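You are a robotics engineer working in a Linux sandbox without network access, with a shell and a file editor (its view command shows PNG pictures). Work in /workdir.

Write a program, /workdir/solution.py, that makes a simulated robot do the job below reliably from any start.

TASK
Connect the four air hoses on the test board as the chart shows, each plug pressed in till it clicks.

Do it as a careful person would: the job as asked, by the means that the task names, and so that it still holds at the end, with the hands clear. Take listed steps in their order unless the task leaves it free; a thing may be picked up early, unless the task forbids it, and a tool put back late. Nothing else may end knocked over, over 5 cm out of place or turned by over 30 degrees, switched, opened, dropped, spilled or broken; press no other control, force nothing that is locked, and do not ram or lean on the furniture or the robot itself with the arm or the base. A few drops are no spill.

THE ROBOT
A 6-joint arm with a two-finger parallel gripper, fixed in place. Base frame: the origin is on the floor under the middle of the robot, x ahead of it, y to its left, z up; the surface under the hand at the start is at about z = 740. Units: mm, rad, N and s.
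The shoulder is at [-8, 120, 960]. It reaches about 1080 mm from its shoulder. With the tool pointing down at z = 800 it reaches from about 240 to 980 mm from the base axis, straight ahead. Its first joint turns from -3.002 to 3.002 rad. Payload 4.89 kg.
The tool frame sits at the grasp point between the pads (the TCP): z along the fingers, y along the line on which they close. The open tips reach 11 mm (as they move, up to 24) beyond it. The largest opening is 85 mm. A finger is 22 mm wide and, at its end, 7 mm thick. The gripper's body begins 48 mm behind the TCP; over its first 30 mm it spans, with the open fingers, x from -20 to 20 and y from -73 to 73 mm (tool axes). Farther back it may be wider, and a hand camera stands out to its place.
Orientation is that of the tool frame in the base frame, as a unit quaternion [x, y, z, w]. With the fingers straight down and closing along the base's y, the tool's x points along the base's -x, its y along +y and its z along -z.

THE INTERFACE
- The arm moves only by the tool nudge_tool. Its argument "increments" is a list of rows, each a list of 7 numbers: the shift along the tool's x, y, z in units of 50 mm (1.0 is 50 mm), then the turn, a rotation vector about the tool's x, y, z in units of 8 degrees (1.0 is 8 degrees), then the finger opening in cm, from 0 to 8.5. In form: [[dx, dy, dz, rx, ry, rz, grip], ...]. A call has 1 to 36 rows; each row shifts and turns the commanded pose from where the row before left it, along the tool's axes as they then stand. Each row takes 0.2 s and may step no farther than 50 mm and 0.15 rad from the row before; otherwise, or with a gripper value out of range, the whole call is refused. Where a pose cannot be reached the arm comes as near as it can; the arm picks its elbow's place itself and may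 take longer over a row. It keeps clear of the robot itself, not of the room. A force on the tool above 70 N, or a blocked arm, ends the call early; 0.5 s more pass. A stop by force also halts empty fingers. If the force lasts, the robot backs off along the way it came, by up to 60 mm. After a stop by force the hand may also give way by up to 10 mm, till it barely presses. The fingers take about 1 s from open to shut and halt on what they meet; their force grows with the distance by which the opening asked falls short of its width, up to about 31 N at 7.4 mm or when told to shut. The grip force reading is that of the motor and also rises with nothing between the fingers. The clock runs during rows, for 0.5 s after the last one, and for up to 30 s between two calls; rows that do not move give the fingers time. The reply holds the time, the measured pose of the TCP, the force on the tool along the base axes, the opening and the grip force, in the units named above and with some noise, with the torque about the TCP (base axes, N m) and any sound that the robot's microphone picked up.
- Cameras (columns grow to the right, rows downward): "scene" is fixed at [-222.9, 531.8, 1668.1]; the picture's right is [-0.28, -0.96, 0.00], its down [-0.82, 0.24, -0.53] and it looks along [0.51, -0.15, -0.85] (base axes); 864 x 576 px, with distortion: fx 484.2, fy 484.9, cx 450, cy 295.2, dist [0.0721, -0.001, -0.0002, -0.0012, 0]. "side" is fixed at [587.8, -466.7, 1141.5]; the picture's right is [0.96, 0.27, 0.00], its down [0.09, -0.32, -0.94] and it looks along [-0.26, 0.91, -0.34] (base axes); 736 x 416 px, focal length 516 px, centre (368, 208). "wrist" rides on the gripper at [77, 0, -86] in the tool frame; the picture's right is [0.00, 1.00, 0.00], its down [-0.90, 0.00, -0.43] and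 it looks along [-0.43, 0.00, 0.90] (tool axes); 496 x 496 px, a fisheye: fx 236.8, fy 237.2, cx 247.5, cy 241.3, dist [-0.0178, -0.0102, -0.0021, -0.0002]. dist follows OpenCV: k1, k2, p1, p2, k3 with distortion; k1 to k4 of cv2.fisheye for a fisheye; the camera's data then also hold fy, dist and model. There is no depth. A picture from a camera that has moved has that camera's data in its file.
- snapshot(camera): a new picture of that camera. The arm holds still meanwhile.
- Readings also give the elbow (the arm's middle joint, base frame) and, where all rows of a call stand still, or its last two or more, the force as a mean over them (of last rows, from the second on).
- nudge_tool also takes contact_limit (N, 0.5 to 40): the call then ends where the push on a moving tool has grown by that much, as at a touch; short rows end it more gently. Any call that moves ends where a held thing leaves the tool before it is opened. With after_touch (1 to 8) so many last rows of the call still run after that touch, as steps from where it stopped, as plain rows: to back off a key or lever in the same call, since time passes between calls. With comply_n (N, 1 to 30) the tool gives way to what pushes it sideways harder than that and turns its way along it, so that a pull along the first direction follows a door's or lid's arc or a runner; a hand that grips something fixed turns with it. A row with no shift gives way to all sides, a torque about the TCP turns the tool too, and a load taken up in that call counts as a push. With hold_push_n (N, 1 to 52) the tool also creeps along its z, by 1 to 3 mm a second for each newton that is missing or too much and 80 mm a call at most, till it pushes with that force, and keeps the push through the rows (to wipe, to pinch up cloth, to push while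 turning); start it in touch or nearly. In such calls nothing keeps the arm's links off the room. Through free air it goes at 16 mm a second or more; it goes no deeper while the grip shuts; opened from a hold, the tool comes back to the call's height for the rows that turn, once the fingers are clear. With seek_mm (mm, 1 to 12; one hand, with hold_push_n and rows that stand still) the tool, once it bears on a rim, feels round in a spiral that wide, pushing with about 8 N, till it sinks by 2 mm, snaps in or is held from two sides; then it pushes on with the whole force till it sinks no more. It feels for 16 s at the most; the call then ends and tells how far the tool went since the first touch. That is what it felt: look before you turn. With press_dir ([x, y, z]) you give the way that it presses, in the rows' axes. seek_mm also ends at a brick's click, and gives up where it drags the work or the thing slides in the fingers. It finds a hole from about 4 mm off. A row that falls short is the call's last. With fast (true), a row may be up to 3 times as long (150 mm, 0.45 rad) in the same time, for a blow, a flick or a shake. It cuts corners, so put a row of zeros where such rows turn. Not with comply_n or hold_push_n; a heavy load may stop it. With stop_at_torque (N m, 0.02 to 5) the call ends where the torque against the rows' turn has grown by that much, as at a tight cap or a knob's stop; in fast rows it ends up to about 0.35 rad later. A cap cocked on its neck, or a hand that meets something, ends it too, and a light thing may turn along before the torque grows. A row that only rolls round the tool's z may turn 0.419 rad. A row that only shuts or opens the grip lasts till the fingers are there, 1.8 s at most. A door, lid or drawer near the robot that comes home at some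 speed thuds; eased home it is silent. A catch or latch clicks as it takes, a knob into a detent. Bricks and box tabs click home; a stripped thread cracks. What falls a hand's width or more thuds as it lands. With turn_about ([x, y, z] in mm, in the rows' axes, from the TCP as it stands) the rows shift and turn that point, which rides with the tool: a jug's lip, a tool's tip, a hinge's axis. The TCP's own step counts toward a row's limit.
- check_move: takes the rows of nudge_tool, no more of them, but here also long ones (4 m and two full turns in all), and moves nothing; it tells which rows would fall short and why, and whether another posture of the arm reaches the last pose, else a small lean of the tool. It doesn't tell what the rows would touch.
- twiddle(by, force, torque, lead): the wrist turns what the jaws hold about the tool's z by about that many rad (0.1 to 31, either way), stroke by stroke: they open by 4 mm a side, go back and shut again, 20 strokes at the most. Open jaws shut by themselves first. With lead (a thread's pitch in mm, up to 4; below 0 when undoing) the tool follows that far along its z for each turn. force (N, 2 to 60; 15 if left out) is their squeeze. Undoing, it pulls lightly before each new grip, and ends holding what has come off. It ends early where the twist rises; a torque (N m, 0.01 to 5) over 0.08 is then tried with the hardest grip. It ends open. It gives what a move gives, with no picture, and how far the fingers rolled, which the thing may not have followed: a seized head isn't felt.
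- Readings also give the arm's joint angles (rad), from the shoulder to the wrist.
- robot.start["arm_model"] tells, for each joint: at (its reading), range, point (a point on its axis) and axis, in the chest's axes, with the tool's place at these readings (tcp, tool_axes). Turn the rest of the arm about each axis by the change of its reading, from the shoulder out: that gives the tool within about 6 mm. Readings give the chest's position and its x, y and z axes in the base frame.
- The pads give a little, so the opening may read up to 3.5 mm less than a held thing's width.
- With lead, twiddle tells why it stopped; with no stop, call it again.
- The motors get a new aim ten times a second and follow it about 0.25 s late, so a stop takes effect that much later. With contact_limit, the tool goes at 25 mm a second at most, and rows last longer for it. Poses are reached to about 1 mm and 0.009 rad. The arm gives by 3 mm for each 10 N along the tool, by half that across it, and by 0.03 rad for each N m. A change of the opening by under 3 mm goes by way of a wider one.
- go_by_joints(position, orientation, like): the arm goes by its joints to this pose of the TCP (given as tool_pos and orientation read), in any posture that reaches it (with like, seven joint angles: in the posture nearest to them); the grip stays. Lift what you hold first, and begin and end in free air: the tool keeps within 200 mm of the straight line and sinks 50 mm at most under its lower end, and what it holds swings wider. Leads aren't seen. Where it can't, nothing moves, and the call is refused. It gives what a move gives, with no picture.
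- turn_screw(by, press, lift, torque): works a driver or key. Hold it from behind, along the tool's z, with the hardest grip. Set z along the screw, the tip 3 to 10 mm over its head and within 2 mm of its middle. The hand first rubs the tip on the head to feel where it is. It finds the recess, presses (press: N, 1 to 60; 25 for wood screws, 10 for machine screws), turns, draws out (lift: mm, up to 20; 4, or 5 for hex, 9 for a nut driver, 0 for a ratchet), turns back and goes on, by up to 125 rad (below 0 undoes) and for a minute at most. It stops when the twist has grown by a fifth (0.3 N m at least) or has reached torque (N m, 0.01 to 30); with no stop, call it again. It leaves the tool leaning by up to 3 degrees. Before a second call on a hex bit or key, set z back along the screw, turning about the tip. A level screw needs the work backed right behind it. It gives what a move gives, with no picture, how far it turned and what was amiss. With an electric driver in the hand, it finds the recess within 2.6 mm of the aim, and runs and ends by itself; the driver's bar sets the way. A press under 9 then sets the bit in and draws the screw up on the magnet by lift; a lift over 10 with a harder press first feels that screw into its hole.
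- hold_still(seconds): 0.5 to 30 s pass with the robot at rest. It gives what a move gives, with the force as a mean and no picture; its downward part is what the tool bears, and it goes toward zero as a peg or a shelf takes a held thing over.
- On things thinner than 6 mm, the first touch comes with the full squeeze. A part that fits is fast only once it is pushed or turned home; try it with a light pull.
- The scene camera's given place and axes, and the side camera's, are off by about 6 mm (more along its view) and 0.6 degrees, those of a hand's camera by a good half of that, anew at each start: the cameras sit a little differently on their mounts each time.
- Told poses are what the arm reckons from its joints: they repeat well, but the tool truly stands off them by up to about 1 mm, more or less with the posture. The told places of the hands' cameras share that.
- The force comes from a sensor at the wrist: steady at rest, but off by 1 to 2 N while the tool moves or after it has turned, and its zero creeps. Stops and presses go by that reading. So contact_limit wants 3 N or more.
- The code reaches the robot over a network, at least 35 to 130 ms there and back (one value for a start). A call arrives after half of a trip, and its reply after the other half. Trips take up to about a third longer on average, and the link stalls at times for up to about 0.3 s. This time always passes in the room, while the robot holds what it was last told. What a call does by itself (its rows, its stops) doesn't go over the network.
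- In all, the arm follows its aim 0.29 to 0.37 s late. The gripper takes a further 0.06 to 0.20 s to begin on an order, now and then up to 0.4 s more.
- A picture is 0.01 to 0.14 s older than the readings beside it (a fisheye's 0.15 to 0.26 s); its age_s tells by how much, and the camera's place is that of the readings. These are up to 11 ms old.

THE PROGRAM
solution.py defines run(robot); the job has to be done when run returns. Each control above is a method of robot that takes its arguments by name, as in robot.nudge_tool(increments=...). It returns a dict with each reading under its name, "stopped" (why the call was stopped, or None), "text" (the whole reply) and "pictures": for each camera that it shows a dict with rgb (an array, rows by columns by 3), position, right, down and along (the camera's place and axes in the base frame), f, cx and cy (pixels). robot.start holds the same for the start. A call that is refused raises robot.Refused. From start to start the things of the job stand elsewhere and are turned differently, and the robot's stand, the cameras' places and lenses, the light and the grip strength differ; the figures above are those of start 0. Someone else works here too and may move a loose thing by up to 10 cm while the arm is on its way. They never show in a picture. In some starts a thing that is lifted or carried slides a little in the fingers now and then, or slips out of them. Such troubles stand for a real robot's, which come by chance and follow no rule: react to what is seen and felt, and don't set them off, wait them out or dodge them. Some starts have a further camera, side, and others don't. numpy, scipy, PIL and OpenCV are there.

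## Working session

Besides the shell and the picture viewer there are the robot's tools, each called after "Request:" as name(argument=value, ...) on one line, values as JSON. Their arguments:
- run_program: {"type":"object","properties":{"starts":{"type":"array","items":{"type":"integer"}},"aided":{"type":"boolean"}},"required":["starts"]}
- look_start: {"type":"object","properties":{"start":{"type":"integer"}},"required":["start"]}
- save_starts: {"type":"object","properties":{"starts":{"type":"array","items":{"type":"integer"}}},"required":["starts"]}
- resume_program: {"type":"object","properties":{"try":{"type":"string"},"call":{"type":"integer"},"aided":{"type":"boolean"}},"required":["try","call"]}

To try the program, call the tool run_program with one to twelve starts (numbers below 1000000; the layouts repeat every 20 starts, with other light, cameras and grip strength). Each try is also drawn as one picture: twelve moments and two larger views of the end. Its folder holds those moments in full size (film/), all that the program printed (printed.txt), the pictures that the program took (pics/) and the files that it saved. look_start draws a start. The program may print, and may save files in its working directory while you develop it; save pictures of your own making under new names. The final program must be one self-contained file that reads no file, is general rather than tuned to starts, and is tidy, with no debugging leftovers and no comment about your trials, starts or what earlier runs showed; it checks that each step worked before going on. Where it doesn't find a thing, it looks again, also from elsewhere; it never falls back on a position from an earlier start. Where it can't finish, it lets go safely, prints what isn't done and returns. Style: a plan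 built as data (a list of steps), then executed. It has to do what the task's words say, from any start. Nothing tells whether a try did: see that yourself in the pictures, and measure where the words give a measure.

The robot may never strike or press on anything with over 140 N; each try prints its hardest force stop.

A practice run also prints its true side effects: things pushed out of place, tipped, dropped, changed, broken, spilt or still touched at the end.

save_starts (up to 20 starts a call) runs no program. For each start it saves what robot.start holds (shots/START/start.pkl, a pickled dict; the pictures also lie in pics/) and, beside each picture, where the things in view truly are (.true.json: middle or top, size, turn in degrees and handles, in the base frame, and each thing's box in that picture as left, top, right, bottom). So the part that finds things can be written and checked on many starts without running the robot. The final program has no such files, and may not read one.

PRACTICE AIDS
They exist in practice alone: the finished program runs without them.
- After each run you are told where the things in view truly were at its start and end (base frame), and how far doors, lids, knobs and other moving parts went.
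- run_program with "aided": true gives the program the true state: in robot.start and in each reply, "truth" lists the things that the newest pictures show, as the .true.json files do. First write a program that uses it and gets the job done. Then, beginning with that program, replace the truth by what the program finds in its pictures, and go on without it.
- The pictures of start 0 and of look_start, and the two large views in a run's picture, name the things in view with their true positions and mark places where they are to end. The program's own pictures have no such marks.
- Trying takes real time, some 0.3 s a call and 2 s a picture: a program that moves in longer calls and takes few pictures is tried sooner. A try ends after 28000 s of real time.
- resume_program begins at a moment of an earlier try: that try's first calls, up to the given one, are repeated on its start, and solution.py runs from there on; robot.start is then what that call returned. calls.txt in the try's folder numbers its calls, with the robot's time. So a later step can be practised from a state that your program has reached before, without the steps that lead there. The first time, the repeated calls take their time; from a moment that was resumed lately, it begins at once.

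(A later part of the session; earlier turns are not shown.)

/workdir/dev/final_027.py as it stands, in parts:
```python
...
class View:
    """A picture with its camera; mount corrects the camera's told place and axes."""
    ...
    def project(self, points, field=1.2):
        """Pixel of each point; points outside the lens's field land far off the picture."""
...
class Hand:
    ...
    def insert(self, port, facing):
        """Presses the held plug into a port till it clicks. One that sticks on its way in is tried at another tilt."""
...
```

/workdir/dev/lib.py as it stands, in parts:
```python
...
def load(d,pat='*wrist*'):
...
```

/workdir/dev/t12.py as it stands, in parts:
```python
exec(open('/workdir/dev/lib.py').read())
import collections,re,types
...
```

Request:
run_program(starts=[40,41,43,44,46,47,48,51,52,56,57,62])

```text
start 40: the program ran to its end; ended at 973 s after 461 calls; force stops 0; side effects: none; picture: runs/027_start40/film.png
truly, at the start (base frame, mm): blue air hose middle [681.0, 184.0, 743.0]; blue plug middle [571.0, 129.0, 747.0], turned -49.0 degrees; blue plug middle [610.0, 83.0, 747.0], turned -49.0 degrees; yellow air hose middle [109.0, 581.0, 743.0]; yellow plug middle [22.0, 494.0, 747.0], turned -31.0 degrees; yellow plug middle [73.0, 463.0, 747.0], turned -31.0 degrees; red air hose middle [3.0, 692.0, 743.0]; red plug middle [-59.0, 585.0, 747.0], turned -16.0 degrees; red plug middle [-1.0, 569.0, 747.0], turned -16.0 degrees; green air hose middle [527.0, 168.0, 743.0]; green plug middle [422.0, 104.0, 747.0], turned -45.0 degrees; green plug middle [464.0, 62.0, 747.0], turned -45.0 degrees; hose chart middle [541.0, 622.0, 873.0], turned -53.0 degrees
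truly, at the end (base frame, mm): blue air hose middle [343.0, 424.0, 814.0]; blue plug middle [373.0, 507.0, 804.0], turned 30.0 degrees; blue plug middle [261.0, 417.0, 803.0], turned -79.0 degrees; yellow air hose middle [247.0, 490.0, 827.0]; yellow plug middle [306.0, 574.0, 804.0], turned 99.0 degrees; yellow plug middle [304.0, 375.0, 803.0], turned 148.0 degrees; red air hose middle [442.0, 372.0, 846.0]; red plug middle [546.0, 334.0, 803.0], turned 74.0 degrees; red plug middle [347.0, 332.0, 804.0], turned 37.0 degrees; green air hose middle [431.0, 381.0, 814.0]; green plug middle [389.0, 290.0, 803.0], turned -149.0 degrees; green plug middle [479.0, 401.0, 804.0], turned 139.0 degrees; hose chart middle [541.0, 622.0, 873.0], turned -53.0 degrees
All four hoses are connected.

start 41: the program ran to its end; ended at 1074 s after 467 calls; force stops 0; side effects: none; picture: runs/027_start41/film.png
truly, at the start (base frame, mm): blue air hose middle [587.0, 73.0, 743.0]; blue plug middle [518.0, -30.0, 747.0], turned -19.0 degrees; blue plug middle [575.0, -50.0, 747.0], turned -19.0 degrees; yellow air hose middle [152.0, 452.0, 743.0]; yellow plug middle [42.0, 395.0, 747.0], turned -48.0 degrees; yellow plug middle [82.0, 350.0, 747.0], turned -48.0 degrees; red air hose middle [89.0, 672.0, 743.0]; red plug middle [6.0, 581.0, 747.0], turned -28.0 degrees; red plug middle [59.0, 553.0, 747.0], turned -28.0 degrees; green air hose middle [488.0, 164.0, 750.0]; green plug middle [414.0, 67.0, 747.0], turned -22.0 degrees; green plug middle [470.0, 44.0, 747.0], turned -22.0 degrees
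truly, at the end (base frame, mm): blue air hose middle [341.0, 346.0, 827.0]; blue plug middle [373.0, 436.0, 803.0], turned 29.0 degrees; blue plug middle [262.0, 347.0, 803.0], turned -98.0 degrees; yellow air hose middle [245.0, 417.0, 823.0]; yellow plug middle [304.0, 304.0, 804.0], turned -21.0 degrees; yellow plug middle [305.0, 503.0, 804.0], turned 90.0 degrees; red air hose middle [453.0, 209.0, 825.0]; red plug middle [346.0, 262.0, 804.0], turned 159.0 degrees; red plug middle [546.0, 263.0, 804.0], turned -150.0 degrees; green air hose middle [411.0, 319.0, 804.0]; green plug middle [389.0, 219.0, 804.0], turned -151.0 degrees; green plug middle [479.0, 330.0, 803.0], turned 129.0 degrees; hose chart middle [505.0, 592.0, 873.0], turned -44.0 degrees
All four hoses are connected.

start 43: the program ran to its end; ended at 1267 s after 634 calls; force stops 0; side effects: none; picture: runs/027_start43/film.png
truly, at the start (base frame, mm): blue air hose middle [807.0, 107.0, 743.0]; blue plug middle [683.0, 115.0, 747.0], turned -79.0 degrees; blue plug middle [694.0, 56.0, 747.0], turned -79.0 degrees; yellow air hose middle [212.0, 563.0, 743.0]; yellow plug middle [101.0, 509.0, 747.0], turned -50.0 degrees; yellow plug middle [139.0, 463.0, 747.0], turned -50.0 degrees; red air hose middle [164.0, 779.0, 743.0]; red plug middle [65.0, 706.0, 747.0], turned -40.0 degrees; red plug middle [111.0, 667.0, 747.0], turned -40.0 degrees; green air hose middle [525.0, 168.0, 743.0]; green plug middle [413.0, 182.0, 747.0], turned -26.0 degrees; green plug middle [466.0, 156.0, 747.0], turned -26.0 degrees
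truly, at the end (base frame, mm): blue air hose middle [359.0, 520.0, 842.0]; blue plug middle [332.0, 417.0, 803.0], turned -139.0 degrees; blue plug middle [443.0, 507.0, 804.0], turned 21.0 degrees; yellow air hose middle [325.0, 490.0, 816.0]; yellow plug middle [376.0, 574.0, 804.0], turned 90.0 degrees; yellow plug middle [375.0, 375.0, 804.0], turned 129.0 degrees; red air hose middle [523.0, 295.0, 832.0]; red plug middle [617.0, 334.0, 803.0], turned 159.0 degrees; red plug middle [417.0, 332.0, 804.0], turned 40.0 degrees; green air hose middle [521.0, 304.0, 808.0]; green plug middle [550.0, 401.0, 804.0], turned -167.0 degrees; green plug middle [459.0, 290.0, 803.0], turned -5.0 degrees; hose chart middle [719.0, 516.0, 873.0], turned -53.0 degrees
connect['red', 2]: the red plug does not find the mouth of CLAMP SHUT
All four hoses are connected.

start 44: the program ran to its end; ended at 1071 s after 503 calls; force stops 0; side effects: none; picture: runs/027_start44/film.png
truly, at the start (base frame, mm): blue air hose middle [663.0, 170.0, 743.0]; blue plug middle [567.0, 92.0, 747.0], turned -37.0 degrees; blue plug middle [615.0, 57.0, 747.0], turned -37.0 degrees; yellow air hose middle [147.0, 653.0, 743.0]; yellow plug middle [81.0, 548.0, 747.0], turned -18.0 degrees; yellow plug middle [138.0, 529.0, 747.0], turned -18.0 degrees; red air hose middle [163.0, 830.0, 743.0]; red plug middle [42.0, 804.0, 747.0], turned -63.0 degrees; red plug middle [69.0, 750.0, 747.0], turned -63.0 degrees; green air hose middle [544.0, 286.0, 743.0]; green plug middle [419.0, 271.0, 747.0], turned -58.0 degrees; green plug middle [451.0, 221.0, 747.0], turned -58.0 degrees; hose chart middle [665.0, 638.0, 873.0], turned -58.0 degrees
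truly, at the end (base frame, mm): blue air hose middle [326.0, 598.0, 803.0]; blue plug middle [297.0, 523.0, 804.0], turned 37.0 degrees; blue plug middle [408.0, 613.0, 804.0], turned -99.0 degrees; yellow air hose middle [292.0, 594.0, 811.0]; yellow plug middle [339.0, 481.0, 804.0], turned -70.0 degrees; yellow plug middle [341.0, 680.0, 803.0], turned 89.0 degrees; red air hose middle [494.0, 404.0, 812.0]; red plug middle [581.0, 440.0, 803.0], turned 112.0 degrees; red plug middle [382.0, 438.0, 803.0], turned -31.0 degrees; green air hose middle [442.0, 469.0, 810.0]; green plug middle [424.0, 396.0, 803.0], turned -149.0 degrees; green plug middle [514.0, 507.0, 804.0], turned 141.0 degrees; hose chart middle [665.0, 638.0, 873.0], turned -58.0 degrees
connect['yellow', 1]: the yellow plug has slipped out of the fingers
All four hoses are connected.

start 46: the program ran to its end; ended at 1258 s after 563 calls; force stops 0; side effects: none; picture: runs/027_start46/film.png
truly, at the start (base frame, mm): blue air hose middle [776.0, 73.0, 744.0]; blue plug middle [671.0, 21.0, 747.0], turned -50.0 degrees; blue plug middle [696.0, -27.0, 747.0], turned -48.0 degrees; yellow air hose middle [344.0, 592.0, 743.0]; yellow plug middle [223.0, 586.0, 747.0], turned -78.0 degrees; yellow plug middle [236.0, 527.0, 747.0], turned -78.0 degrees; red air hose middle [183.0, 622.0, 743.0]; red plug middle [61.0, 599.0, 747.0], turned -65.0 degrees; red plug middle [87.0, 544.0, 747.0], turned -65.0 degrees; green air hose middle [754.0, 149.0, 744.0]; green plug middle [626.0, 139.0, 747.0], turned -73.0 degrees; green plug middle [654.0, 88.0, 747.0], turned -76.0 degrees
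truly, at the end (base frame, mm): blue air hose middle [428.0, 465.0, 813.0]; blue plug middle [514.0, 507.0, 804.0], turned -50.0 degrees; blue plug middle [402.0, 417.0, 804.0], turned 19.0 degrees; yellow air hose middle [498.0, 481.0, 824.0]; yellow plug middle [447.0, 574.0, 804.0], turned 131.0 degrees; yellow plug middle [446.0, 375.0, 803.0], turned 0.0 degrees; red air hose middle [595.0, 347.0, 810.0]; red plug middle [488.0, 332.0, 803.0], turned -122.0 degrees; red plug middle [687.0, 334.0, 803.0], turned -150.0 degrees; green air hose middle [624.0, 306.0, 812.0]; green plug middle [620.0, 401.0, 803.0], turned -150.0 degrees; green plug middle [530.0, 290.0, 804.0], turned -21.0 degrees; hose chart middle [629.0, 643.0, 873.0], turned -46.0 degrees
connect['green', 2]: the fingers did not close on the green plug alone
connect['green', 2]: the green plug has slipped out of the fingers
connect['green', 2]: the green plug had to be laid down for a better grasp
All four hoses are connected.

start 47: the program ran to its end; ended at 1048 s after 502 calls; force stops 0; side effects: none; picture: runs/027_start47/film.png
truly, at the start (base frame, mm): blue air hose middle [740.0, 241.0, 743.0]; blue plug middle [634.0, 178.0, 747.0], turned -45.0 degrees; blue plug middle [676.0, 136.0, 747.0], turned -45.0 degrees; yellow air hose middle [242.0, 657.0, 743.0]; yellow plug middle [148.0, 609.0, 747.0], turned -72.0 degrees; yellow plug middle [167.0, 552.0, 747.0], turned -72.0 degrees; red air hose middle [211.0, 893.0, 743.0]; red plug middle [105.0, 830.0, 747.0], turned -45.0 degrees; red plug middle [148.0, 788.0, 747.0], turned -45.0 degrees; green air hose middle [574.0, 324.0, 743.0]; green plug middle [473.0, 253.0, 747.0], turned -41.0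 degrees; green plug middle [518.0, 214.0, 747.0], turned -41.0 degrees; seal plate middle [808.0, 5.0, 756.0], turned -45.0 degrees; seal plate middle [852.0, -39.0, 756.0], turned -45.0 degrees; seal rest middle [852.0, -39.0, 747.0], turned -45.0 degrees; valve body middle [902.0, 110.0, 752.0], turned -48.0 degrees
truly, at the end (base frame, mm): blue air hose middle [380.0, 569.0, 858.0]; blue plug middle [443.0, 649.0, 804.0], turned 60.0 degrees; blue plug middle [332.0, 559.0, 804.0], turned -56.0 degrees; yellow air hose middle [324.0, 613.0, 819.0]; yellow plug middle [375.0, 516.0, 804.0], turned -73.0 degrees; yellow plug middle [376.0, 716.0, 804.0], turned 69.0 degrees; red air hose middle [523.0, 501.0, 820.0]; red plug middle [417.0, 474.0, 803.0], turned -30.0 degrees; red plug middle [616.0, 476.0, 803.0], turned -125.0 degrees; green air hose middle [501.0, 522.0, 814.0]; green plug middle [460.0, 431.0, 803.0], turned -150.0 degrees; green plug middle [550.0, 542.0, 803.0], turned 139.0 degrees; hose chart middle [637.0, 791.0, 873.0], turned -49.0 degrees
connect['red', 1]: the red plug had to be laid down for a better grasp
All four hoses are connected.

start 48: the program ran to its end; ended at 974 s after 455 calls; force stops 0; side effects: none; picture: runs/027_start48/film.png
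truly, at the start (base frame, mm): blue air hose middle [760.0, 159.0, 743.0]; blue plug middle [691.0, 57.0, 747.0], turned -20.0 degrees; blue plug middle [747.0, 36.0, 747.0], turned -20.0 degrees; yellow air hose middle [364.0, 634.0, 743.0]; yellow plug middle [251.0, 584.0, 747.0], turned -52.0 degrees; yellow plug middle [288.0, 537.0, 747.0], turned -52.0 degrees; red air hose middle [233.0, 774.0, 743.0]; red plug middle [139.0, 694.0, 747.0], turned -35.0 degrees; red plug middle [188.0, 659.0, 747.0], turned -35.0 degrees; green air hose middle [734.0, 292.0, 746.0]; green plug middle [654.0, 196.0, 747.0], turned -21.0 degrees; green plug middle [710.0, 175.0, 747.0], turned -21.0 degrees
truly, at the end (base frame, mm): blue air hose middle [426.0, 519.0, 837.0]; blue plug middle [403.0, 417.0, 803.0], turned -119.0 degrees; blue plug middle [514.0, 507.0, 803.0], turned 29.0 degrees; yellow air hose middle [401.0, 496.0, 817.0]; yellow plug middle [445.0, 374.0, 803.0], turned -70.0 degrees; yellow plug middle [447.0, 574.0, 803.0], turned 60.0 degrees; red air hose middle [597.0, 385.0, 828.0]; red plug middle [687.0, 334.0, 804.0], turned 5.0 degrees; red plug middle [488.0, 332.0, 804.0], turned -20.0 degrees; green air hose middle [632.0, 327.0, 817.0]; green plug middle [620.0, 401.0, 804.0], turned -118.0 degrees; green plug middle [530.0, 290.0, 803.0], turned 30.0 degrees; hose chart middle [675.0, 686.0, 873.0], turned -47.0 degrees
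All four hoses are connected.

start 51: the program ran to its end; ended at 1471 s after 690 calls; force stops 0; side effects: none; picture: runs/027_start51/film.png
truly, at the start (base frame, mm): blue air hose middle [853.0, 134.0, 743.0]; blue plug middle [746.0, 72.0, 747.0], turned -46.0 degrees; blue plug middle [788.0, 29.0, 747.0], turned -46.0 degrees; yellow air hose middle [360.0, 582.0, 744.0]; yellow plug middle [248.0, 542.0, 747.0], turned -64.0 degrees; yellow plug middle [274.0, 488.0, 747.0], turned -64.0 degrees; red air hose middle [261.0, 605.0, 743.0]; red plug middle [139.0, 617.0, 747.0], turned -82.0 degrees; red plug middle [147.0, 558.0, 747.0], turned -82.0 degrees; green air hose middle [789.0, 265.0, 743.0]; green plug middle [671.0, 228.0, 747.0], turned -58.0 degrees; green plug middle [702.0, 177.0, 747.0], turned -58.0 degrees
truly, at the end (base frame, mm): blue air hose middle [461.0, 551.0, 822.0]; blue plug middle [438.0, 452.0, 804.0], turned -110.0 degrees; blue plug middle [549.0, 542.0, 803.0], turned 59.0 degrees; yellow air hose middle [534.0, 517.0, 821.0]; yellow plug middle [482.0, 610.0, 803.0], turned 152.0 degrees; yellow plug middle [481.0, 410.0, 804.0], turned 0.0 degrees; red air hose middle [637.0, 407.0, 819.0]; red plug middle [523.0, 369.0, 805.0], turned -60.0 degrees; red plug middle [722.0, 369.0, 803.0], turned -83.0 degrees; green air hose middle [573.0, 387.0, 825.0]; green plug middle [566.0, 325.0, 803.0], turned -116.0 degrees; green plug middle [655.0, 436.0, 804.0], turned 171.0 degrees; hose chart middle [738.0, 701.0, 873.0], turned -47.0 degrees
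connect['green', 2]: the fingers cannot get at the green plug
connect['red', 1]: the red plug sticks in C and does not click
All four hoses are connected.

start 52: the program ran to its end; ended at 985 s after 467 calls; force stops 0; side effects: none; picture: runs/027_start52/film.png
truly, at the start (base frame, mm): blue air hose middle [737.0, 216.0, 743.0]; blue plug middle [642.0, 136.0, 747.0], turned -36.0 degrees; blue plug middle [691.0, 101.0, 747.0], turned -36.0 degrees; yellow air hose middle [257.0, 654.0, 743.0]; yellow plug middle [148.0, 597.0, 747.0], turned -48.0 degrees; yellow plug middle [188.0, 552.0, 747.0], turned -48.0 degrees; red air hose middle [114.0, 643.0, 743.0]; red plug middle [18.0, 566.0, 747.0], turned -37.0 degrees; red plug middle [66.0, 530.0, 747.0], turned -37.0 degrees; green air hose middle [569.0, 196.0, 743.0]; green plug middle [450.0, 159.0, 747.0], turned -35.0 degrees; green plug middle [499.0, 125.0, 747.0], turned -35.0 degrees; hose chart middle [539.0, 646.0, 873.0], turned -47.0 degrees
truly, at the end (base frame, mm): blue air hose middle [368.0, 465.0, 809.0]; blue plug middle [444.0, 507.0, 803.0], turned 29.0 degrees; blue plug middle [332.0, 417.0, 803.0], turned -18.0 degrees; yellow air hose middle [415.0, 473.0, 832.0]; yellow plug middle [376.0, 574.0, 804.0], turned 69.0 degrees; yellow plug middle [375.0, 375.0, 803.0], turned 128.0 degrees; red air hose middle [514.0, 386.0, 852.0]; red plug middle [617.0, 334.0, 804.0], turned 0.0 degrees; red plug middle [417.0, 332.0, 804.0], turned 40.0 degrees; green air hose middle [483.0, 368.0, 816.0]; green plug middle [460.0, 290.0, 804.0], turned -148.0 degrees; green plug middle [549.0, 401.0, 804.0], turned 75.0 degrees; hose chart middle [539.0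, 646.0, 873.0], turned -47.0 degrees
All four hoses are connected.

start 56: the program ran to its end; ended at 1247 s after 530 calls; force stops 0; side effects: none; picture: runs/027_start56/film.png
truly, at the start (base frame, mm): blue air hose middle [643.0, 115.0, 743.0]; blue plug middle [550.0, 33.0, 747.0], turned -34.0 degrees; blue plug middle [600.0, -1.0, 747.0], turned -34.0 degrees; yellow air hose middle [83.0, 539.0, 745.0]; yellow plug middle [-16.0, 466.0, 747.0], turned -44.0 degrees; yellow plug middle [22.0, 435.0, 747.0], turned -43.0 degrees; red air hose middle [58.0, 583.0, 743.0]; red plug middle [-63.0, 597.0, 747.0], turned -83.0 degrees; red plug middle [-57.0, 539.0, 747.0], turned -79.0 degrees; green air hose middle [358.0, 174.0, 743.0]; green plug middle [237.0, 170.0, 747.0], turned -33.0 degrees; green plug middle [287.0, 138.0, 747.0], turned -33.0 degrees
truly, at the end (base frame, mm): blue air hose middle [218.0, 469.0, 807.0]; blue plug middle [302.0, 507.0, 803.0], turned 31.0 degrees; blue plug middle [191.0, 417.0, 804.0], turned -19.0 degrees; yellow air hose middle [185.0, 481.0, 810.0]; yellow plug middle [233.0, 375.0, 803.0], turned -70.0 degrees; yellow plug middle [234.0, 574.0, 804.0], turned 99.0 degrees; red air hose middle [388.0, 273.0, 838.0]; red plug middle [276.0, 332.0, 803.0], turned 119.0 degrees; red plug middle [475.0, 333.0, 804.0], turned -132.0 degrees; green air hose middle [409.0, 313.0, 845.0]; green plug middle [318.0, 290.0, 803.0], turned -169.0 degrees; green plug middle [408.0, 401.0, 804.0], turned -110.0 degrees; hose chart middle [457.0, 623.0, 873.0], turned -55.0 degrees
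connect['yellow', 2]: the fingers cannot get at the yellow plug
All four hoses are connected.

start 57: the program ran to its end; ended at 1017 s after 480 calls; force stops 0; side effects: none; picture: runs/027_start57/film.png
truly, at the start (base frame, mm): blue air hose middle [735.0, 215.0, 746.0]; blue plug middle [677.0, 106.0, 747.0], turned -21.0 degrees; blue plug middle [733.0, 92.0, 747.0], turned -11.0 degrees; yellow air hose middle [311.0, 496.0, 759.0]; yellow plug middle [200.0, 486.0, 747.0], turned -81.0 degrees; yellow plug middle [209.0, 427.0, 747.0], turned -81.0 degrees; red air hose middle [251.0, 664.0, 743.0]; red plug middle [130.0, 643.0, 747.0], turned -66.0 degrees; red plug middle [154.0, 588.0, 747.0], turned -66.0 degrees; green air hose middle [684.0, 191.0, 744.0]; green plug middle [562.0, 174.0, 747.0], turned -68.0 degrees; green plug middle [583.0, 118.0, 747.0], turned -68.0 degrees; seal plate middle [844.0, -101.0, 756.0], turned -45.0 degrees; seal plate middle [887.0, -145.0, 756.0], turned -45.0 degrees
truly, at the end (base frame, mm): blue air hose middle [395.0, 505.0, 806.0]; blue plug middle [478.0, 542.0, 803.0], turned 33.0 degrees; blue plug middle [367.0, 453.0, 803.0], turned -51.0 degrees; yellow air hose middle [368.0, 526.0, 807.0]; yellow plug middle [410.0, 410.0, 804.0], turned -59.0 degrees; yellow plug middle [412.0, 609.0, 803.0], turned 92.0 degrees; red air hose middle [551.0, 425.0, 843.0]; red plug middle [652.0, 369.0, 803.0], turned 13.0 degrees; red plug middle [453.0, 368.0, 803.0], turned 41.0 degrees; green air hose middle [593.0, 354.0, 816.0]; green plug middle [585.0, 436.0, 803.0], turned -121.0 degrees; green plug middle [495.0, 325.0, 803.0], turned 40.0 degrees
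All four hoses are connected.

start 62: the program ran to its end; ended at 1231 s after 615 calls; force stops 0; side effects: none; picture: runs/027_start62/film.png
truly, at the start (base frame, mm): blue air hose middle [652.0, 72.0, 743.0]; blue plug middle [544.0, 13.0, 747.0], turned -47.0 degrees; blue plug middle [584.0, -31.0, 747.0], turned -47.0 degrees; yellow air hose middle [217.0, 479.0, 743.0]; yellow plug middle [173.0, 392.0, 747.0], turned -41.0 degrees; yellow plug middle [219.0, 353.0, 747.0], turned -41.0 degrees; red air hose middle [212.0, 652.0, 743.0]; red plug middle [97.0, 607.0, 747.0], turned -54.0 degrees; red plug middle [132.0, 558.0, 747.0], turned -54.0 degrees; green air hose middle [566.0, 181.0, 743.0]; green plug middle [469.0, 102.0, 747.0], turned -35.0 degrees; green plug middle [519.0, 68.0, 747.0], turned -35.0 degrees; coil carton middle [-49.0, 841.0, 755.0], turned -50.0 degrees; seal tin middle [-124.0, 781.0, 750.0], turned -35.0 degrees; marked housing middle [11.0, 916.0, 756.0], turned 39.0 degrees
truly, at the end (base frame, mm): blue air hose middle [380.0, 435.0, 822.0]; blue plug middle [443.0, 507.0, 803.0], turned 60.0 degrees; blue plug middle [332.0, 417.0, 804.0], turned -20.0 degrees; yellow air hose middle [415.0, 478.0, 833.0]; yellow plug middle [376.0, 574.0, 803.0], turned -170.0 degrees; yellow plug middle [375.0, 375.0, 803.0], turned 65.0 degrees; red air hose middle [526.0, 322.0, 811.0]; red plug middle [617.0, 333.0, 803.0], turned 125.0 degrees; red plug middle [417.0, 333.0, 804.0], turned 54.0 degrees; green air hose middle [494.0, 387.0, 816.0]; green plug middle [460.0, 290.0, 804.0], turned 178.0 degrees; green plug middle [550.0, 401.0, 803.0], turned 102.0 degrees; hose chart middle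 [678.0, 584.0, 873.0], turned -54.0 degrees
connect['green', 2]: the green plug does not find the mouth of CLAMP OPEN
All four hoses are connected.
```

```bash
cd /workdir && ls runs/027_start51 | head; ls runs/027_start51/film; ls runs/027_start51/pics | tail -20; head -5 runs/027_start51/calls.txt | cut -c1-300; cat runs/027_start51/printed.txt; grep -n -i -E "snap|click|thud" runs/027_start51/calls.txt | cut -c1-250 | head -30
```

```text
calls.txt
film
film.png
pics
printed.txt
solution.py
00_0s.png
01_40s.png
02_104s.png
03_153s.png
04_223s.png
05_345s.png
06_495s.png
07_757s.png
08_886s.png
09_1037s.png
10_1287s.png
11_1471s.png
683_wrist.json
683_wrist.png
687_wrist.json
687_wrist.png
691_wrist.json
691_wrist.png
700_wrist.json
700_wrist.png
711_wrist.json
711_wrist.png
738_wrist.json
738_wrist.png
741_wrist.json
741_wrist.png
744_wrist.json
744_wrist.png
747_wrist.json
747_wrist.png
750_wrist.json
750_wrist.png
1 4.0 s nudge_tool
2 6.0 s nudge_tool
3 7.5 s nudge_tool
4 7.6 s snapshot
5 11.5 s nudge_tool
connect['green', 2]: the fingers cannot get at the green plug
connect['red', 1]: the red plug sticks in C and does not click
All four hoses are connected.
4:4 7.6 s snapshot
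6:6 11.6 s snapshot
8:8 14.9 s snapshot
10:10 17.7 s snapshot
12:12 20.2 s snapshot
14:14 22.9 s snapshot
16:16 27.3 s snapshot
18:18 30.8 s snapshot
21:21 45.1 s snapshot
24:24 53.0 s snapshot
28:28 63.3 s snapshot
37:37 80.5 s snapshot
51:51 142.4 s snapshot
73:73 176.4 s snapshot
76:76 181.2 s snapshot
79:79 189.9 s snapshot
88:88 207.7 s snapshot
98:98 236.1 s snapshot
124:124 276.1 s snapshot
127:127 284.7 s snapshot
131:131 294.9 s snapshot
140:140 310.7 s snapshot
153:153 341.8 s snapshot
180:180 383.9 s snapshot
183:183 389.8 s snapshot
187:187 400.1 s snapshot
209:209 483.8 s snapshot
235:235 524.4 s snapshot
238:238 529.7 s snapshot
241:241 538.3 s snapshot
```

View /workdir/runs/027_start51/film.png

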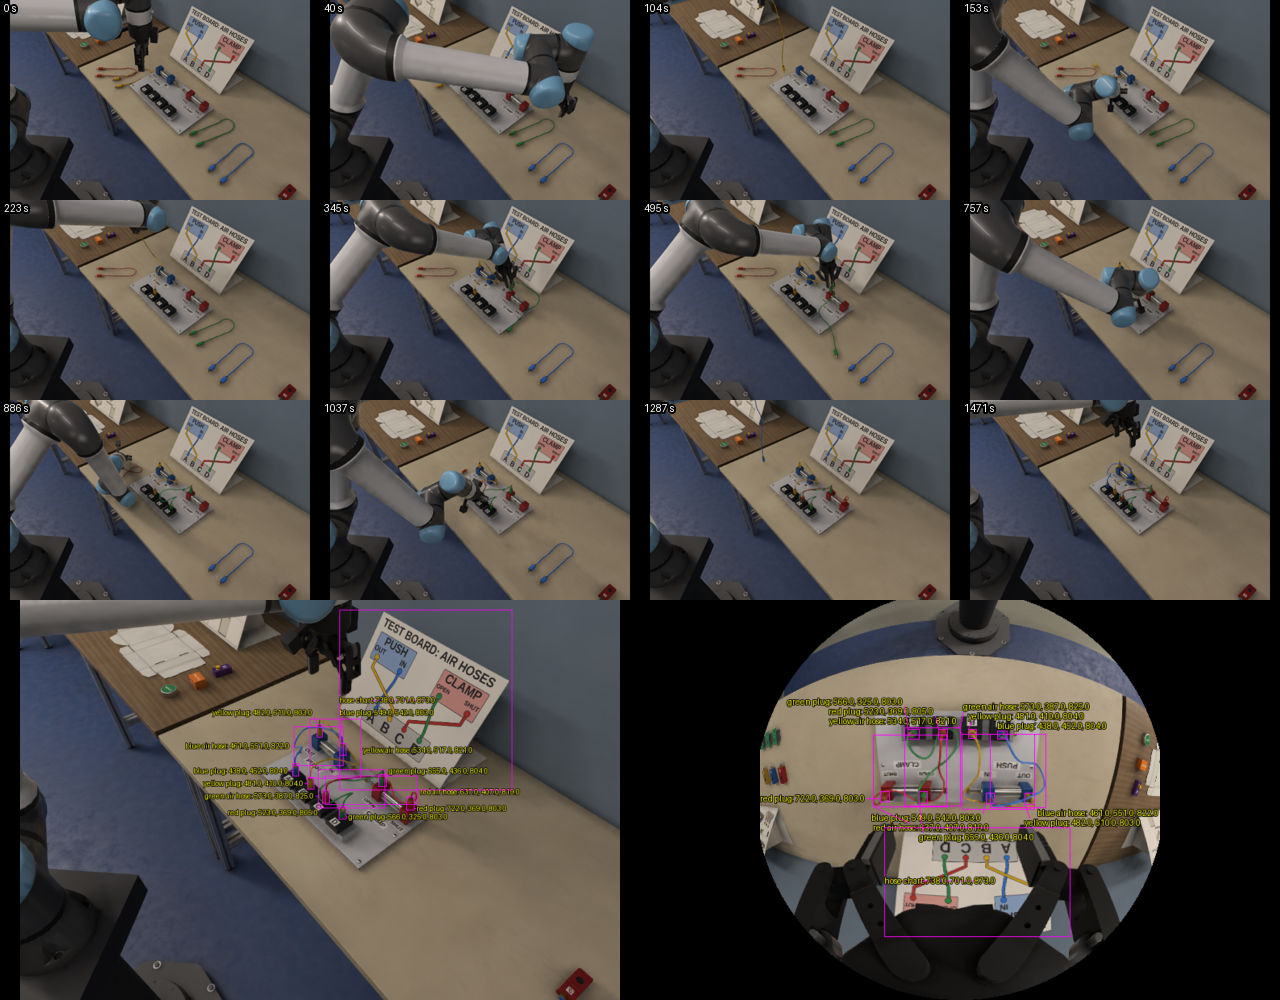

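```bash
cd /workdir && ls runs/027_start51/pics/*.png | xargs -n1 basename | tr '\n' ' '; echo; grep snapshot runs/027_start51/calls.txt | awk '{print $1":"$2}' | tr '\n' ' '; echo; cat dev/pm.py; cat dev/resume.py; cat dev/log.py; cat runs/027_start51/pics/738_wrist.json
```

```text
000_scene.png 000_side.png 000_wrist.png 005_wrist.png 008_wrist.png 010_wrist.png 013_wrist.png 015_wrist.png 018_wrist.png 020_wrist.png 023_wrist.png 028_wrist.png 032_wrist.png 037_wrist.png 048_wrist.png 069_wrist.png 095_wrist.png 099_wrist.png 102_wrist.png 113_wrist.png 125_wrist.png 154_wrist.png 157_wrist.png 162_wrist.png 172_wrist.png 186_wrist.png 216_wrist.png 219_wrist.png 223_wrist.png 248_wrist.png 276_wrist.png 279_wrist.png 282_wrist.png 293_wrist.png 305_wrist.png 332_wrist.png 335_wrist.png 340_wrist.png 349_wrist.png 368_wrist.png 478_wrist.png 481_wrist.png 485_wrist.png 491_wrist.png 507_wrist.png 573_wrist.png 576_wrist.png 581_wrist.png 588_wrist.png 599_wrist.png 627_wrist.png 630_wrist.png 634_wrist.png 644_wrist.png 660_wrist.png 683_wrist.png 687_wrist.png 691_wrist.png 700_wrist.png 711_wrist.png 738_wrist.png 741_wrist.png 744_wrist.png 747_wrist.png 750_wrist.png 
4:7.6 6:11.6 8:14.9 10:17.7 12:20.2 14:22.9 16:27.3 18:30.8 21:45.1 24:53.0 28:63.3 37:80.5 51:142.4 73:176.4 76:181.2 79:189.9 88:207.7 98:236.1 124:276.1 127:284.7 131:294.9 140:310.7 153:341.8 180:383.9 183:389.8 187:400.1 209:483.8 235:524.4 238:529.7 241:538.3 251:556.9 262:588.8 288:628.4 291:636.0 295:645.9 304:663.9 321:723.2 427:900.1 430:908.6 434:919.0 440:933.0 454:985.3 519:1082.3 522:1088.6 526:1098.9 533:1114.3 544:1154.5 571:1196.3 574:1203.1 578:1213.5 587:1230.1 602:1313.9 625:1351.4 628:1356.9 632:1366.8 641:1380.7 652:1413.7 678:1452.0 681:1456.5 684:1461.0 687:1465.7 690:1471.2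 
import sys,glob,pickle,cv2,numpy as np
# pm.py cols height run:call[:x0,y0,x1,y1] ...
cols,h=int(sys.argv[1]),int(sys.argv[2]); ims=[]
for a in sys.argv[3:]:
    r,*rest=a.split(':')
    for c in rest[0].split(','):
        fs=sorted(glob.glob(f'/workdir/runs/{r}/s[0-9]*.pkl'),key=lambda f:abs(int(f.split('/')[-1][1:5])-int(c)))
        f=fs[0]; im=pickle.load(open(f,'rb'))['pic']['rgb'][...,::-1]
        if len(rest)>1: x0,y0,x1,y1=map(int,rest[1].split(',')); im=im[y0:y1,x0:x1]
        elif 'scene' in f: im=im[40:540,170:670]
        im=cv2.resize(np.ascontiguousarray(im),None,fx=h/im.shape[0],fy=h/im.shape[0],interpolation=cv2.INTER_AREA if h<im.shape[0] else cv2.INTER_CUBIC)
        cv2.putText(im,r[4:]+' '+f.split('/')[-1][:-4],(3,14),0,0.5,(0,255,255),1); ims.append(im)
w=max(i.shape[1] for i in ims)
ims=[np.pad(i,((0,h-i.shape[0]),(0,w-i.shape[1]),(0,0))) for i in ims]
while len(ims)%cols: ims.append(ims[0]*0)
cv2.imwrite('/workdir/v/m.png',np.vstack([np.hstack(ims[i:i+cols]) for i in range(0,len(ims),cols)]))

def restore(robot, d, seated={}, grip=85):
    """Rebuilds a Job from the calibration of an earlier run."""
    c=pickle.load(open(f'/workdir/runs/{d}/cal.pkl','rb')); now=robot.start
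    st=pickle.load(open('/workdir/shots/%d/start.pkl'%(int(d.split('start')[1])%20),'rb'))
    class R:
        start=st; Refused=robot.Refused
        def __getattr__(s,n): return getattr(robot,n)
    job=Job(R()); arm,e=job.arm,job.eyes
    arm.camera=Pose(*c[2]); arm.mount=c[1]; arm.grip=grip; arm.wait(); arm.aim=arm.pose
    e.board=Placement(*c[0]); e.white=c[3]; e.room=Room(e.board,Placement(*c[4]),arm.kin); e.hoses=HoseMap(e.room); e.planner=Planner(e.room,e.hoses,arm)
    job.room,job.planner,job.hand=e.room,e.planner,Hand(arm,e)
    job.ports={'yellow':('PUSH OUT','B'),'blue':('PUSH IN','A'),'green':('CLAMP OPEN','D'),'red':('CLAMP SHUT','C')}; job.order=['yellow','green','red','blue']
    job.room.seated.update(seated)
    for p in seated: job.hand.facings[p]=e.board.v
    return job


# ---- development logging
import pickle, time, functools, traceback
np.set_printoptions(precision=1,suppress=True,linewidth=220)
class G: job=None; robot=None; f=None; stack=["run"]
def LOG(*a):
    if G.f is None: G.f=open('log.txt','w')
    print('[%d t%.0f]'%(G.robot.calls,G.robot.last['clock']),*a,file=G.f,flush=True)
def loc(p):
    b=G.job.eyes.board
    return b.local(p) if b is not None else np.asarray(p)
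def show(x):
    b=G.job.eyes.board
    if isinstance(x,Plug):
        if length(x.centre)<100: return 'Held(%s lean %.1f skew %.1f)'%(x.centre,np.degrees(np.arctan2(x.nose[2],x.nose[0])),np.degrees(x.nose[1]))
        return 'Plug(%s %d° p%.1f)'%(loc(x.centre),np.degrees(bearing(x.nose@b.R)),np.degrees(np.arcsin(np.clip(x.nose[2],-1,1))))
    if isinstance(x,Grasp): return 'Grasp(lean %d open %d cost %.1f head %d)'%(round(np.degrees(x.lean)),x.opening,x.cost,np.degrees(bearing(x.pose.R[:,0]@b.R)))
    if isinstance(x,Around): return 'Around(%d plugs, %d strands)'%(len(x.plugs),len(x.strands))
    if isinstance(x,Pose): return 'Pose(%s)'%loc(x.p)
    if isinstance(x,np.ndarray) and x.shape==(3,) and abs(length(x)-1)<1e-3: return '%d°'%np.degrees(bearing(x@b.R))
    if isinstance(x,(list,tuple)): return '['+', '.join(show(y) for y in x[:4])+']'
    if isinstance(x,dict): return '{'+', '.join('%s:%s'%(k,show(v)) for k,v in x.items())+'}'
    if isinstance(x,(float,np.floating)): return '%.1f'%x
    if isinstance(x,(Sight,Step)): return type(x).__name__
    return str(x)
def truth(c=None):
    return ' '.join('%s%s y%d t%d'%(t['name'][0],loc(t['centre']).round().astype(int),(t['yaw']-45+180)%360-180,t['tilt']) for t in G.robot.truth or [] if t['name'].endswith(' plug') and t['name'].split()[0] in COLOURS and (c is None or t['name'].startswith(c)))
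class Logged:
    def __init__(s, robot):
        s._r=robot; s.start=robot.start; s.Refused=robot.Refused; s.n=0; s.last=robot.start; s.calls=0; s.truth=None
    def __getattr__(s, name):
        f=getattr(s._r,name)
        def call(**kw):
            rep=f(**kw); s.calls+=1
            if name=='snapshot':
                s.n+=1; cam=kw['camera']; tag=kw.get('tag') or next((t for t in G.stack[::-1] if t not in ('look','press','carry','lower','go')),'x')
                pickle.dump(dict(pic=dict(rep['pictures'][cam]),p=np.array(s.last['tool_pos']),R=Rotation.from_quat(s.last['orientation']).as_matrix(),opening=s.last['opening'],truth=rep.get('truth'),call=s.calls,tag=tag,seated=dict(G.job.room.seated) if G.job.room else {}),open(f's{s.calls:04d}_{cam}_{tag}.pkl','wb'))
                s.truth=rep.get('truth')
            elif name=='check_move':
                if rep.get('would fall short'): LOG('    check',rep['text'][:300].replace('\n',' '))
            else:
                s.last=rep
                if rep['stopped'] or rep.get('heard') or np.abs(rep['contact_force']).max()>25: LOG('    !',G.stack[-1],(rep['stopped'] or '').replace('the force on the tool changed by as much','TUG')[:40],rep.get('heard') or '',loc(rep['tool_pos']),'F',np.array(rep['contact_force']),rep['opening'])
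                if name=='nudge_tool' and not rep['stopped'] and ('short' in rep['text'] or 'reach' in rep['text']): LOG('    TEXT',rep['text'][:300].replace('\n',' '))
                if G.stack and G.stack[-1]=='press':
                    F=np.array(rep.get('mean force',rep['contact_force']))-G.zero; G.trace+=' %.1f:%.0f/%.0f'%(rep['tool_pos'][2]-G.seat.p[2],F[2],length(F[:2]))
            return rep
        return call
def trace(cls,name,before=False,after=None,quiet=False):
    f=getattr(cls,name)
    @functools.wraps(f)
    def g(self,*a,**k):
        G.stack.append(name)
        if name=='press': G.seat,G.zero,G.trace=a[0],a[1],''
        if before: LOG(' '*len(G.stack)+name,*[show(x) for x in a])
        try:
            r=f(self,*a,**k)
            if not quiet: LOG(' '*len(G.stack)+name,'->',show(r),after(self,*a) if after else '')
            return r
        except Trouble as e:
            if not getattr(e,'shot',0):
                e.shot=1; LOG(' '*len(G.stack)+name,'TROUBLE',e)
                for cam in ('wrist','scene'): G.stack.append('trouble'); G.robot.snapshot(camera=cam); G.stack.pop()
                LOG('   truth',truth())
            raise
        finally: G.stack.pop()
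    setattr(cls,name,g)
def cal(self,*a):
    e=G.job.eyes; pickle.dump((e.board.values,G.job.arm.mount,tuple(G.job.arm.camera),e.white,e.room.chart.values),open('cal.pkl','wb'))
    return '%s chart %s %s'%(e.board.values,loc(e.room.chart.origin),show(e.room.loose))
def scene(self,*a):
    G.robot.snapshot(camera='scene'); T=[t for t in G.robot.truth or [] if t['name'].endswith(' plug')]
    for port,c in G.job.room.seated.items():
        z=[loc(t['centre'])[2] for t in T if t['name'].startswith(c) and length(loc(t['centre'])[:2]-PORTS[port])<6]
        if T and (not z or z[0]>65.3): LOG('    ! SEAT',port,z)
    return truth(a[0]) if a else ''

trace(Job,'survey',after=cal); trace(Job,'connect',True,scene); trace(Job,'start_over',True); trace(Job,'reseat',True); trace(Job,'inspect',after=lambda s:scene(s)); trace(Job,'withdraw',quiet=True); trace(Job,'plug_in',True,quiet=True)
trace(Job,'feasible',after=lambda s,c,w:'cost %.1f %s'%(w.cost,w.port)); trace(Job,'deliver',quiet=True)
trace(Eyes,'search',after=lambda s,c:'crossed %d '%s.hoses.crossed(c)+truth(c)); trace(Eyes,'examine',after=lambda s,c,p:truth(c)); trace(Eyes,'confirm',after=lambda s,c,p:'from '+show(p)); trace(Eyes,'inspect'); trace(Eyes,'look',quiet=True); trace(Eyes,'go',quiet=True)
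trace(Hand,'take',True,lambda s,*a:'%s open %.1f'%(show(s.held),s.arm.opening)); trace(Hand,'insert',quiet=True); trace(Hand,'probe',quiet=True); trace(Hand,'carry',after=lambda s,g:'F %s open %.1f'%(s.arm.force,s.arm.opening))
trace(Hand,'press',after=lambda s,seat,*a:'%s | off %s open %.1f'%(G.trace,(s.arm.pose.p-seat.p)[:2],s.arm.opening)); trace(Hand,'lower'); trace(Hand,'lay_down',after=lambda s:show(s.room.loose)); trace(Hand,'put_down'); trace(Hand,'unplug',True); trace(Hand,'get_clear',quiet=True)
_held_plug=held_plug
def held_plug(sight,colour,held):
    r=_held_plug(sight,colour,held); d=r.centre-held.centre
    LOG('    held: axial %.1f side %.1f skew %.1f'%(d@held.nose,d[1],np.degrees(r.nose[1])),'expect',loc(sight.view.tool.p+sight.view.tool.R@(r.centre+3*r.nose)),truth(colour)); return r
_cm=covers_mouth
def covers_mouth(*a):
    r=_cm(*a)
    if r: LOG('    ! mouth covered')
    return r
_init=Job.__init__
def init(self,robot):
    G.robot=Logged(robot); G.job=self; _init(self,G.robot)
Job.__init__=init
{"position": [259.2, 614.9, 1075.5], "right": [0.4092, 0.9124, -0.0049], "down": [0.461, -0.2021, 0.8641], "along": [0.7875, -0.3558, -0.5033], "f": 236.8, "cx": 247.5, "cy": 241.3, "fy": 237.2, "dist": [-0.0178, -0.0102, -0.0021, -0.0002], "model": "fisheye", "age_s": 0.234}
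```

```bash
cd /workdir && cat > dev/cp.py <<'E'
import sys,json,cv2,numpy as np
sys.path.insert(0,'/workdir/dev')
import final_027 as S
# cp.py run x,y,z half_mm pics...
run=sys.argv[1]; P=np.array([float(v) for v in sys.argv[2].split(',')]); half=float(sys.argv[3]); ims=[]
for n in sys.argv[4:]:
    j=json.load(open(f'runs/{run}/pics/{n}_wrist.json')); im=cv2.imread(f'runs/{run}/pics/{n}_wrist.png'); j['rgb']=im
    v=S.View(j); c=v.project(P); r=half/np.linalg.norm(P-v.p)*v.focal[0]
    s=200/r; M=np.array([[s,0,200-s*c[0]],[0,s,200-s*c[1]]])
    o=cv2.warpAffine(im,M,(400,400),flags=cv2.INTER_CUBIC); o=np.clip(o.astype(float)*1.5,0,255).astype(np.uint8); cv2.putText(o,n,(3,14),0,0.5,(0,255,255),1); ims.append(o)
while len(ims)%4: ims.append(ims[0]*0)
cv2.imwrite('v/m.png',np.vstack([np.hstack(ims[i:i+4]) for i in range(0,len(ims),4)]))
E
python3 dev/cp.py 027_start51 523,368,803 60 368 507 573 738 741 744 747 750; sed -n 440,520p runs/027_start51/calls.txt | tr '\n' ';'
```

```text
440 933.0 s snapshot;441 935.2 s nudge_tool;442 936.5 s nudge_tool;443 939.2 s nudge_tool;444 946.0 s nudge_tool;445 952.6 s nudge_tool;446 957.7 s nudge_tool;447 959.2 s nudge_tool;448 969.5 s nudge_tool;449 977.3 s nudge_tool;450 978.8 s nudge_tool;451 980.4 s nudge_tool;452 981.9 s nudge_tool;453 985.1 s nudge_tool;454 985.3 s snapshot;455 987.1 s nudge_tool;456 988.3 s nudge_tool;457 989.4 s nudge_tool;458 990.5 s nudge_tool;459 991.6 s hold_still;460 993.1 s nudge_tool;461 994.6 s nudge_tool;462 996.1 s nudge_tool;463 997.6 s nudge_tool;464 999.1 s nudge_tool;465 1000.6 s nudge_tool;466 1002.2 s nudge_tool;467 1003.7 s nudge_tool;468 1005.2 s nudge_tool;469 1006.7 s nudge_tool;470 1008.2 s nudge_tool;471 1009.7 s nudge_tool;472 1011.2 s nudge_tool;473 1012.8 s nudge_tool;474 1014.3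 s nudge_tool;475 1015.8 s nudge_tool;476 1017.3 s nudge_tool;477 1018.8 s nudge_tool;478 1020.3 s nudge_tool;479 1021.8 s nudge_tool;480 1023.4 s nudge_tool;481 1024.9 s nudge_tool;482 1026.4 s nudge_tool;483 1027.9 s nudge_tool;484 1030.0 s nudge_tool;485 1031.1 s nudge_tool;486 1032.2 s nudge_tool;487 1033.4 s nudge_tool;488 1034.5 s nudge_tool;489 1035.6 s hold_still;490 1037.1 s nudge_tool;491 1038.6 s nudge_tool;492 1040.1 s nudge_tool;493 1041.6 s nudge_tool;494 1043.2 s nudge_tool;495 1044.7 s nudge_tool;496 1046.2 s nudge_tool;497 1047.7 s nudge_tool;498 1049.2 s nudge_tool;499 1050.7 s nudge_tool;500 1052.2 s nudge_tool;501 1053.7 s nudge_tool;502 1055.2 s nudge_tool;503 1056.8 s nudge_tool;504 1058.3 s nudge_tool;505 1059.8 s nudge_tool;506 1061.3 s nudge_tool;507 1062.8 s nudge_tool;508 1064.3 s nudge_tool;509 1065.9 s nudge_tool;510 1067.4 s nudge_tool;511 1068.9 s nudge_tool;512 1070.4 s nudge_tool;513 1071.9 s nudge_tool;514 1073.4 s nudge_tool;515 1075.6 s nudge_tool;516 1077.7 s nudge_tool;517 1077.9 s check_move;518 1082.2 s nudge_tool;519 1082.3 s snapshot;520 1083.7 s check_move;
```

View /workdir/v/m.png

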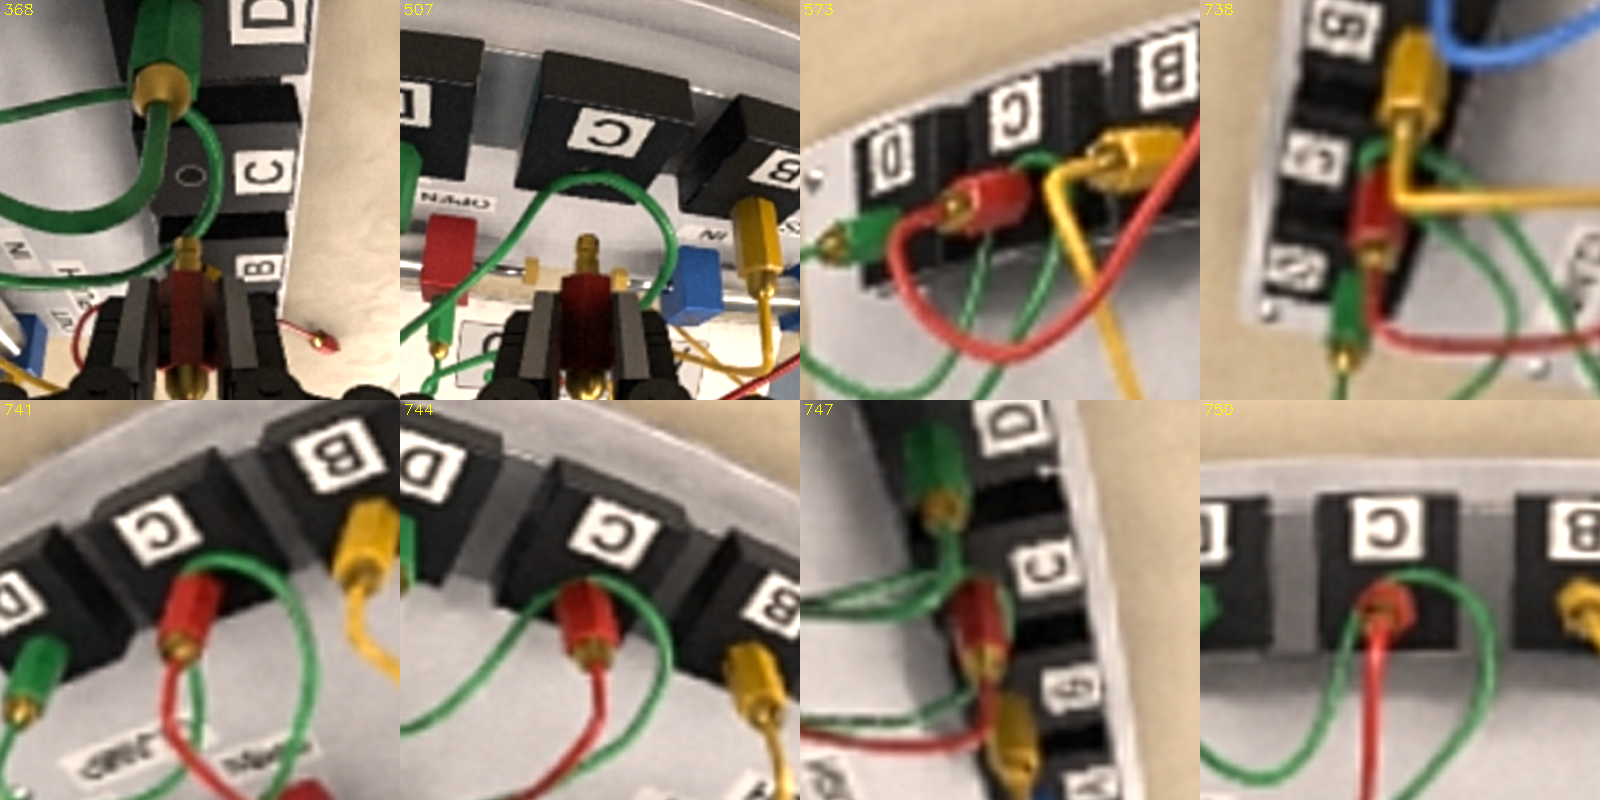

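```bash
cd /workdir && for s in 43 62; do echo $s; python3 - <<E
import glob,json,numpy as np
P={43:(617,334,793),62:(550,401,793)}[$s]
for f in sorted(glob.glob('runs/027_start$s/pics/*_wrist.json')):
    j=json.load(open(f)); d=np.linalg.norm(np.array(j['position'])-P)
    if d<200: print(f.split('/')[-1],round(d))
E
grep snapshot runs/027_start$s/calls.txt | awk '{print $1":"$2}' | tr '\n' ' '; echo; ls runs/027_start$s/pics/*wrist.png | xargs -n1 basename | cut -c1-3| tr '\n' ' '; echo; done
```

```text
43
221_wrist.json 142
310_wrist.json 177
371_wrist.json 160
539_wrist.json 161
572_wrist.json 196
600_wrist.json 152
4:8.1 6:12.1 8:15.3 10:18.1 12:20.6 14:23.2 16:27.6 18:31.1 21:45.2 24:53.5 28:63.7 34:77.0 49:108.3 75:148.4 78:154.6 82:164.8 90:178.4 101:211.7 126:248.1 129:257.1 133:267.3 142:282.1 155:310.2 180:348.9 183:353.1 186:361.9 196:381.2 199:384.1 209:411.9 236:453.8 239:462.3 243:472.6 252:491.3 268:549.0 293:587.2 296:592.3 299:600.8 308:617.4 313:622.6 325:665.3 450:859.5 453:864.3 457:874.5 467:893.1 470:896.5 475:901.8 486:942.7 511:983.2 514:991.4 518:1001.8 527:1017.2 544:1103.8 569:1141.4 572:1146.2 575:1154.8 585:1174.0 596:1209.1 622:1246.8 625:1250.1 628:1257.9 631:1261.2 634:1266.8 
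000 005 008 010 013 015 018 020 023 028 032 037 045 065 096 099 104 113 127 154 158 163 173 187 215 218 221 232 235 246 275 278 283 292 310 337 340 343 352 358 371 501 504 508 519 522 527 539 564 567 572 581 600 625 628 631 642 653 680 683 686 689 692 
62
065_wrist.json 105
189_wrist.json 174
259_wrist.json 155
377_wrist.json 187
395_wrist.json 157
455_wrist.json 199
510_wrist.json 137
564_wrist.json 89
4:8.9 6:13.0 8:16.3 10:19.0 12:21.6 14:24.2 16:28.6 18:32.1 21:46.0 24:54.5 28:64.7 37:80.8 50:108.0 76:149.0 79:153.7 82:162.4 91:176.7 103:209.8 129:251.2 132:260.9 136:271.1 145:286.6 158:314.1 194:369.1 197:375.0 201:384.9 210:399.7 222:435.6 326:592.2 329:597.2 333:607.5 339:617.4 350:652.3 376:694.2 379:702.3 383:712.5 392:727.8 407:784.2 432:822.1 435:826.8 438:835.3 447:849.0 459:891.2 482:929.9 485:939.0 489:949.4 495:961.8 510:1045.9 549:1103.5 552:1108.5 556:1118.5 566:1137.0 577:1172.3 603:1210.8 606:1214.1 609:1221.8 612:1225.2 615:1231.0 
000 005 008 010 013 015 018 020 023 028 032 037 048 065 096 099 103 113 128 157 160 165 175 189 228 232 236 246 259 369 372 377 383 395 422 425 430 439 455 481 484 488 497 510 534 537 541 547 564 604 607 611 621 633 659 662 666 669 672 
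```

Request:
save_starts(starts=[43,51,62])

```text
shots/43: start.pkl, pics/000_scene.true.json, pics/000_wrist.true.json, pics/000_side.true.json
shots/51: start.pkl, pics/000_scene.true.json, pics/000_wrist.true.json, pics/000_side.true.json
shots/62: start.pkl, pics/000_scene.true.json, pics/000_wrist.true.json, pics/000_side.true.json
```

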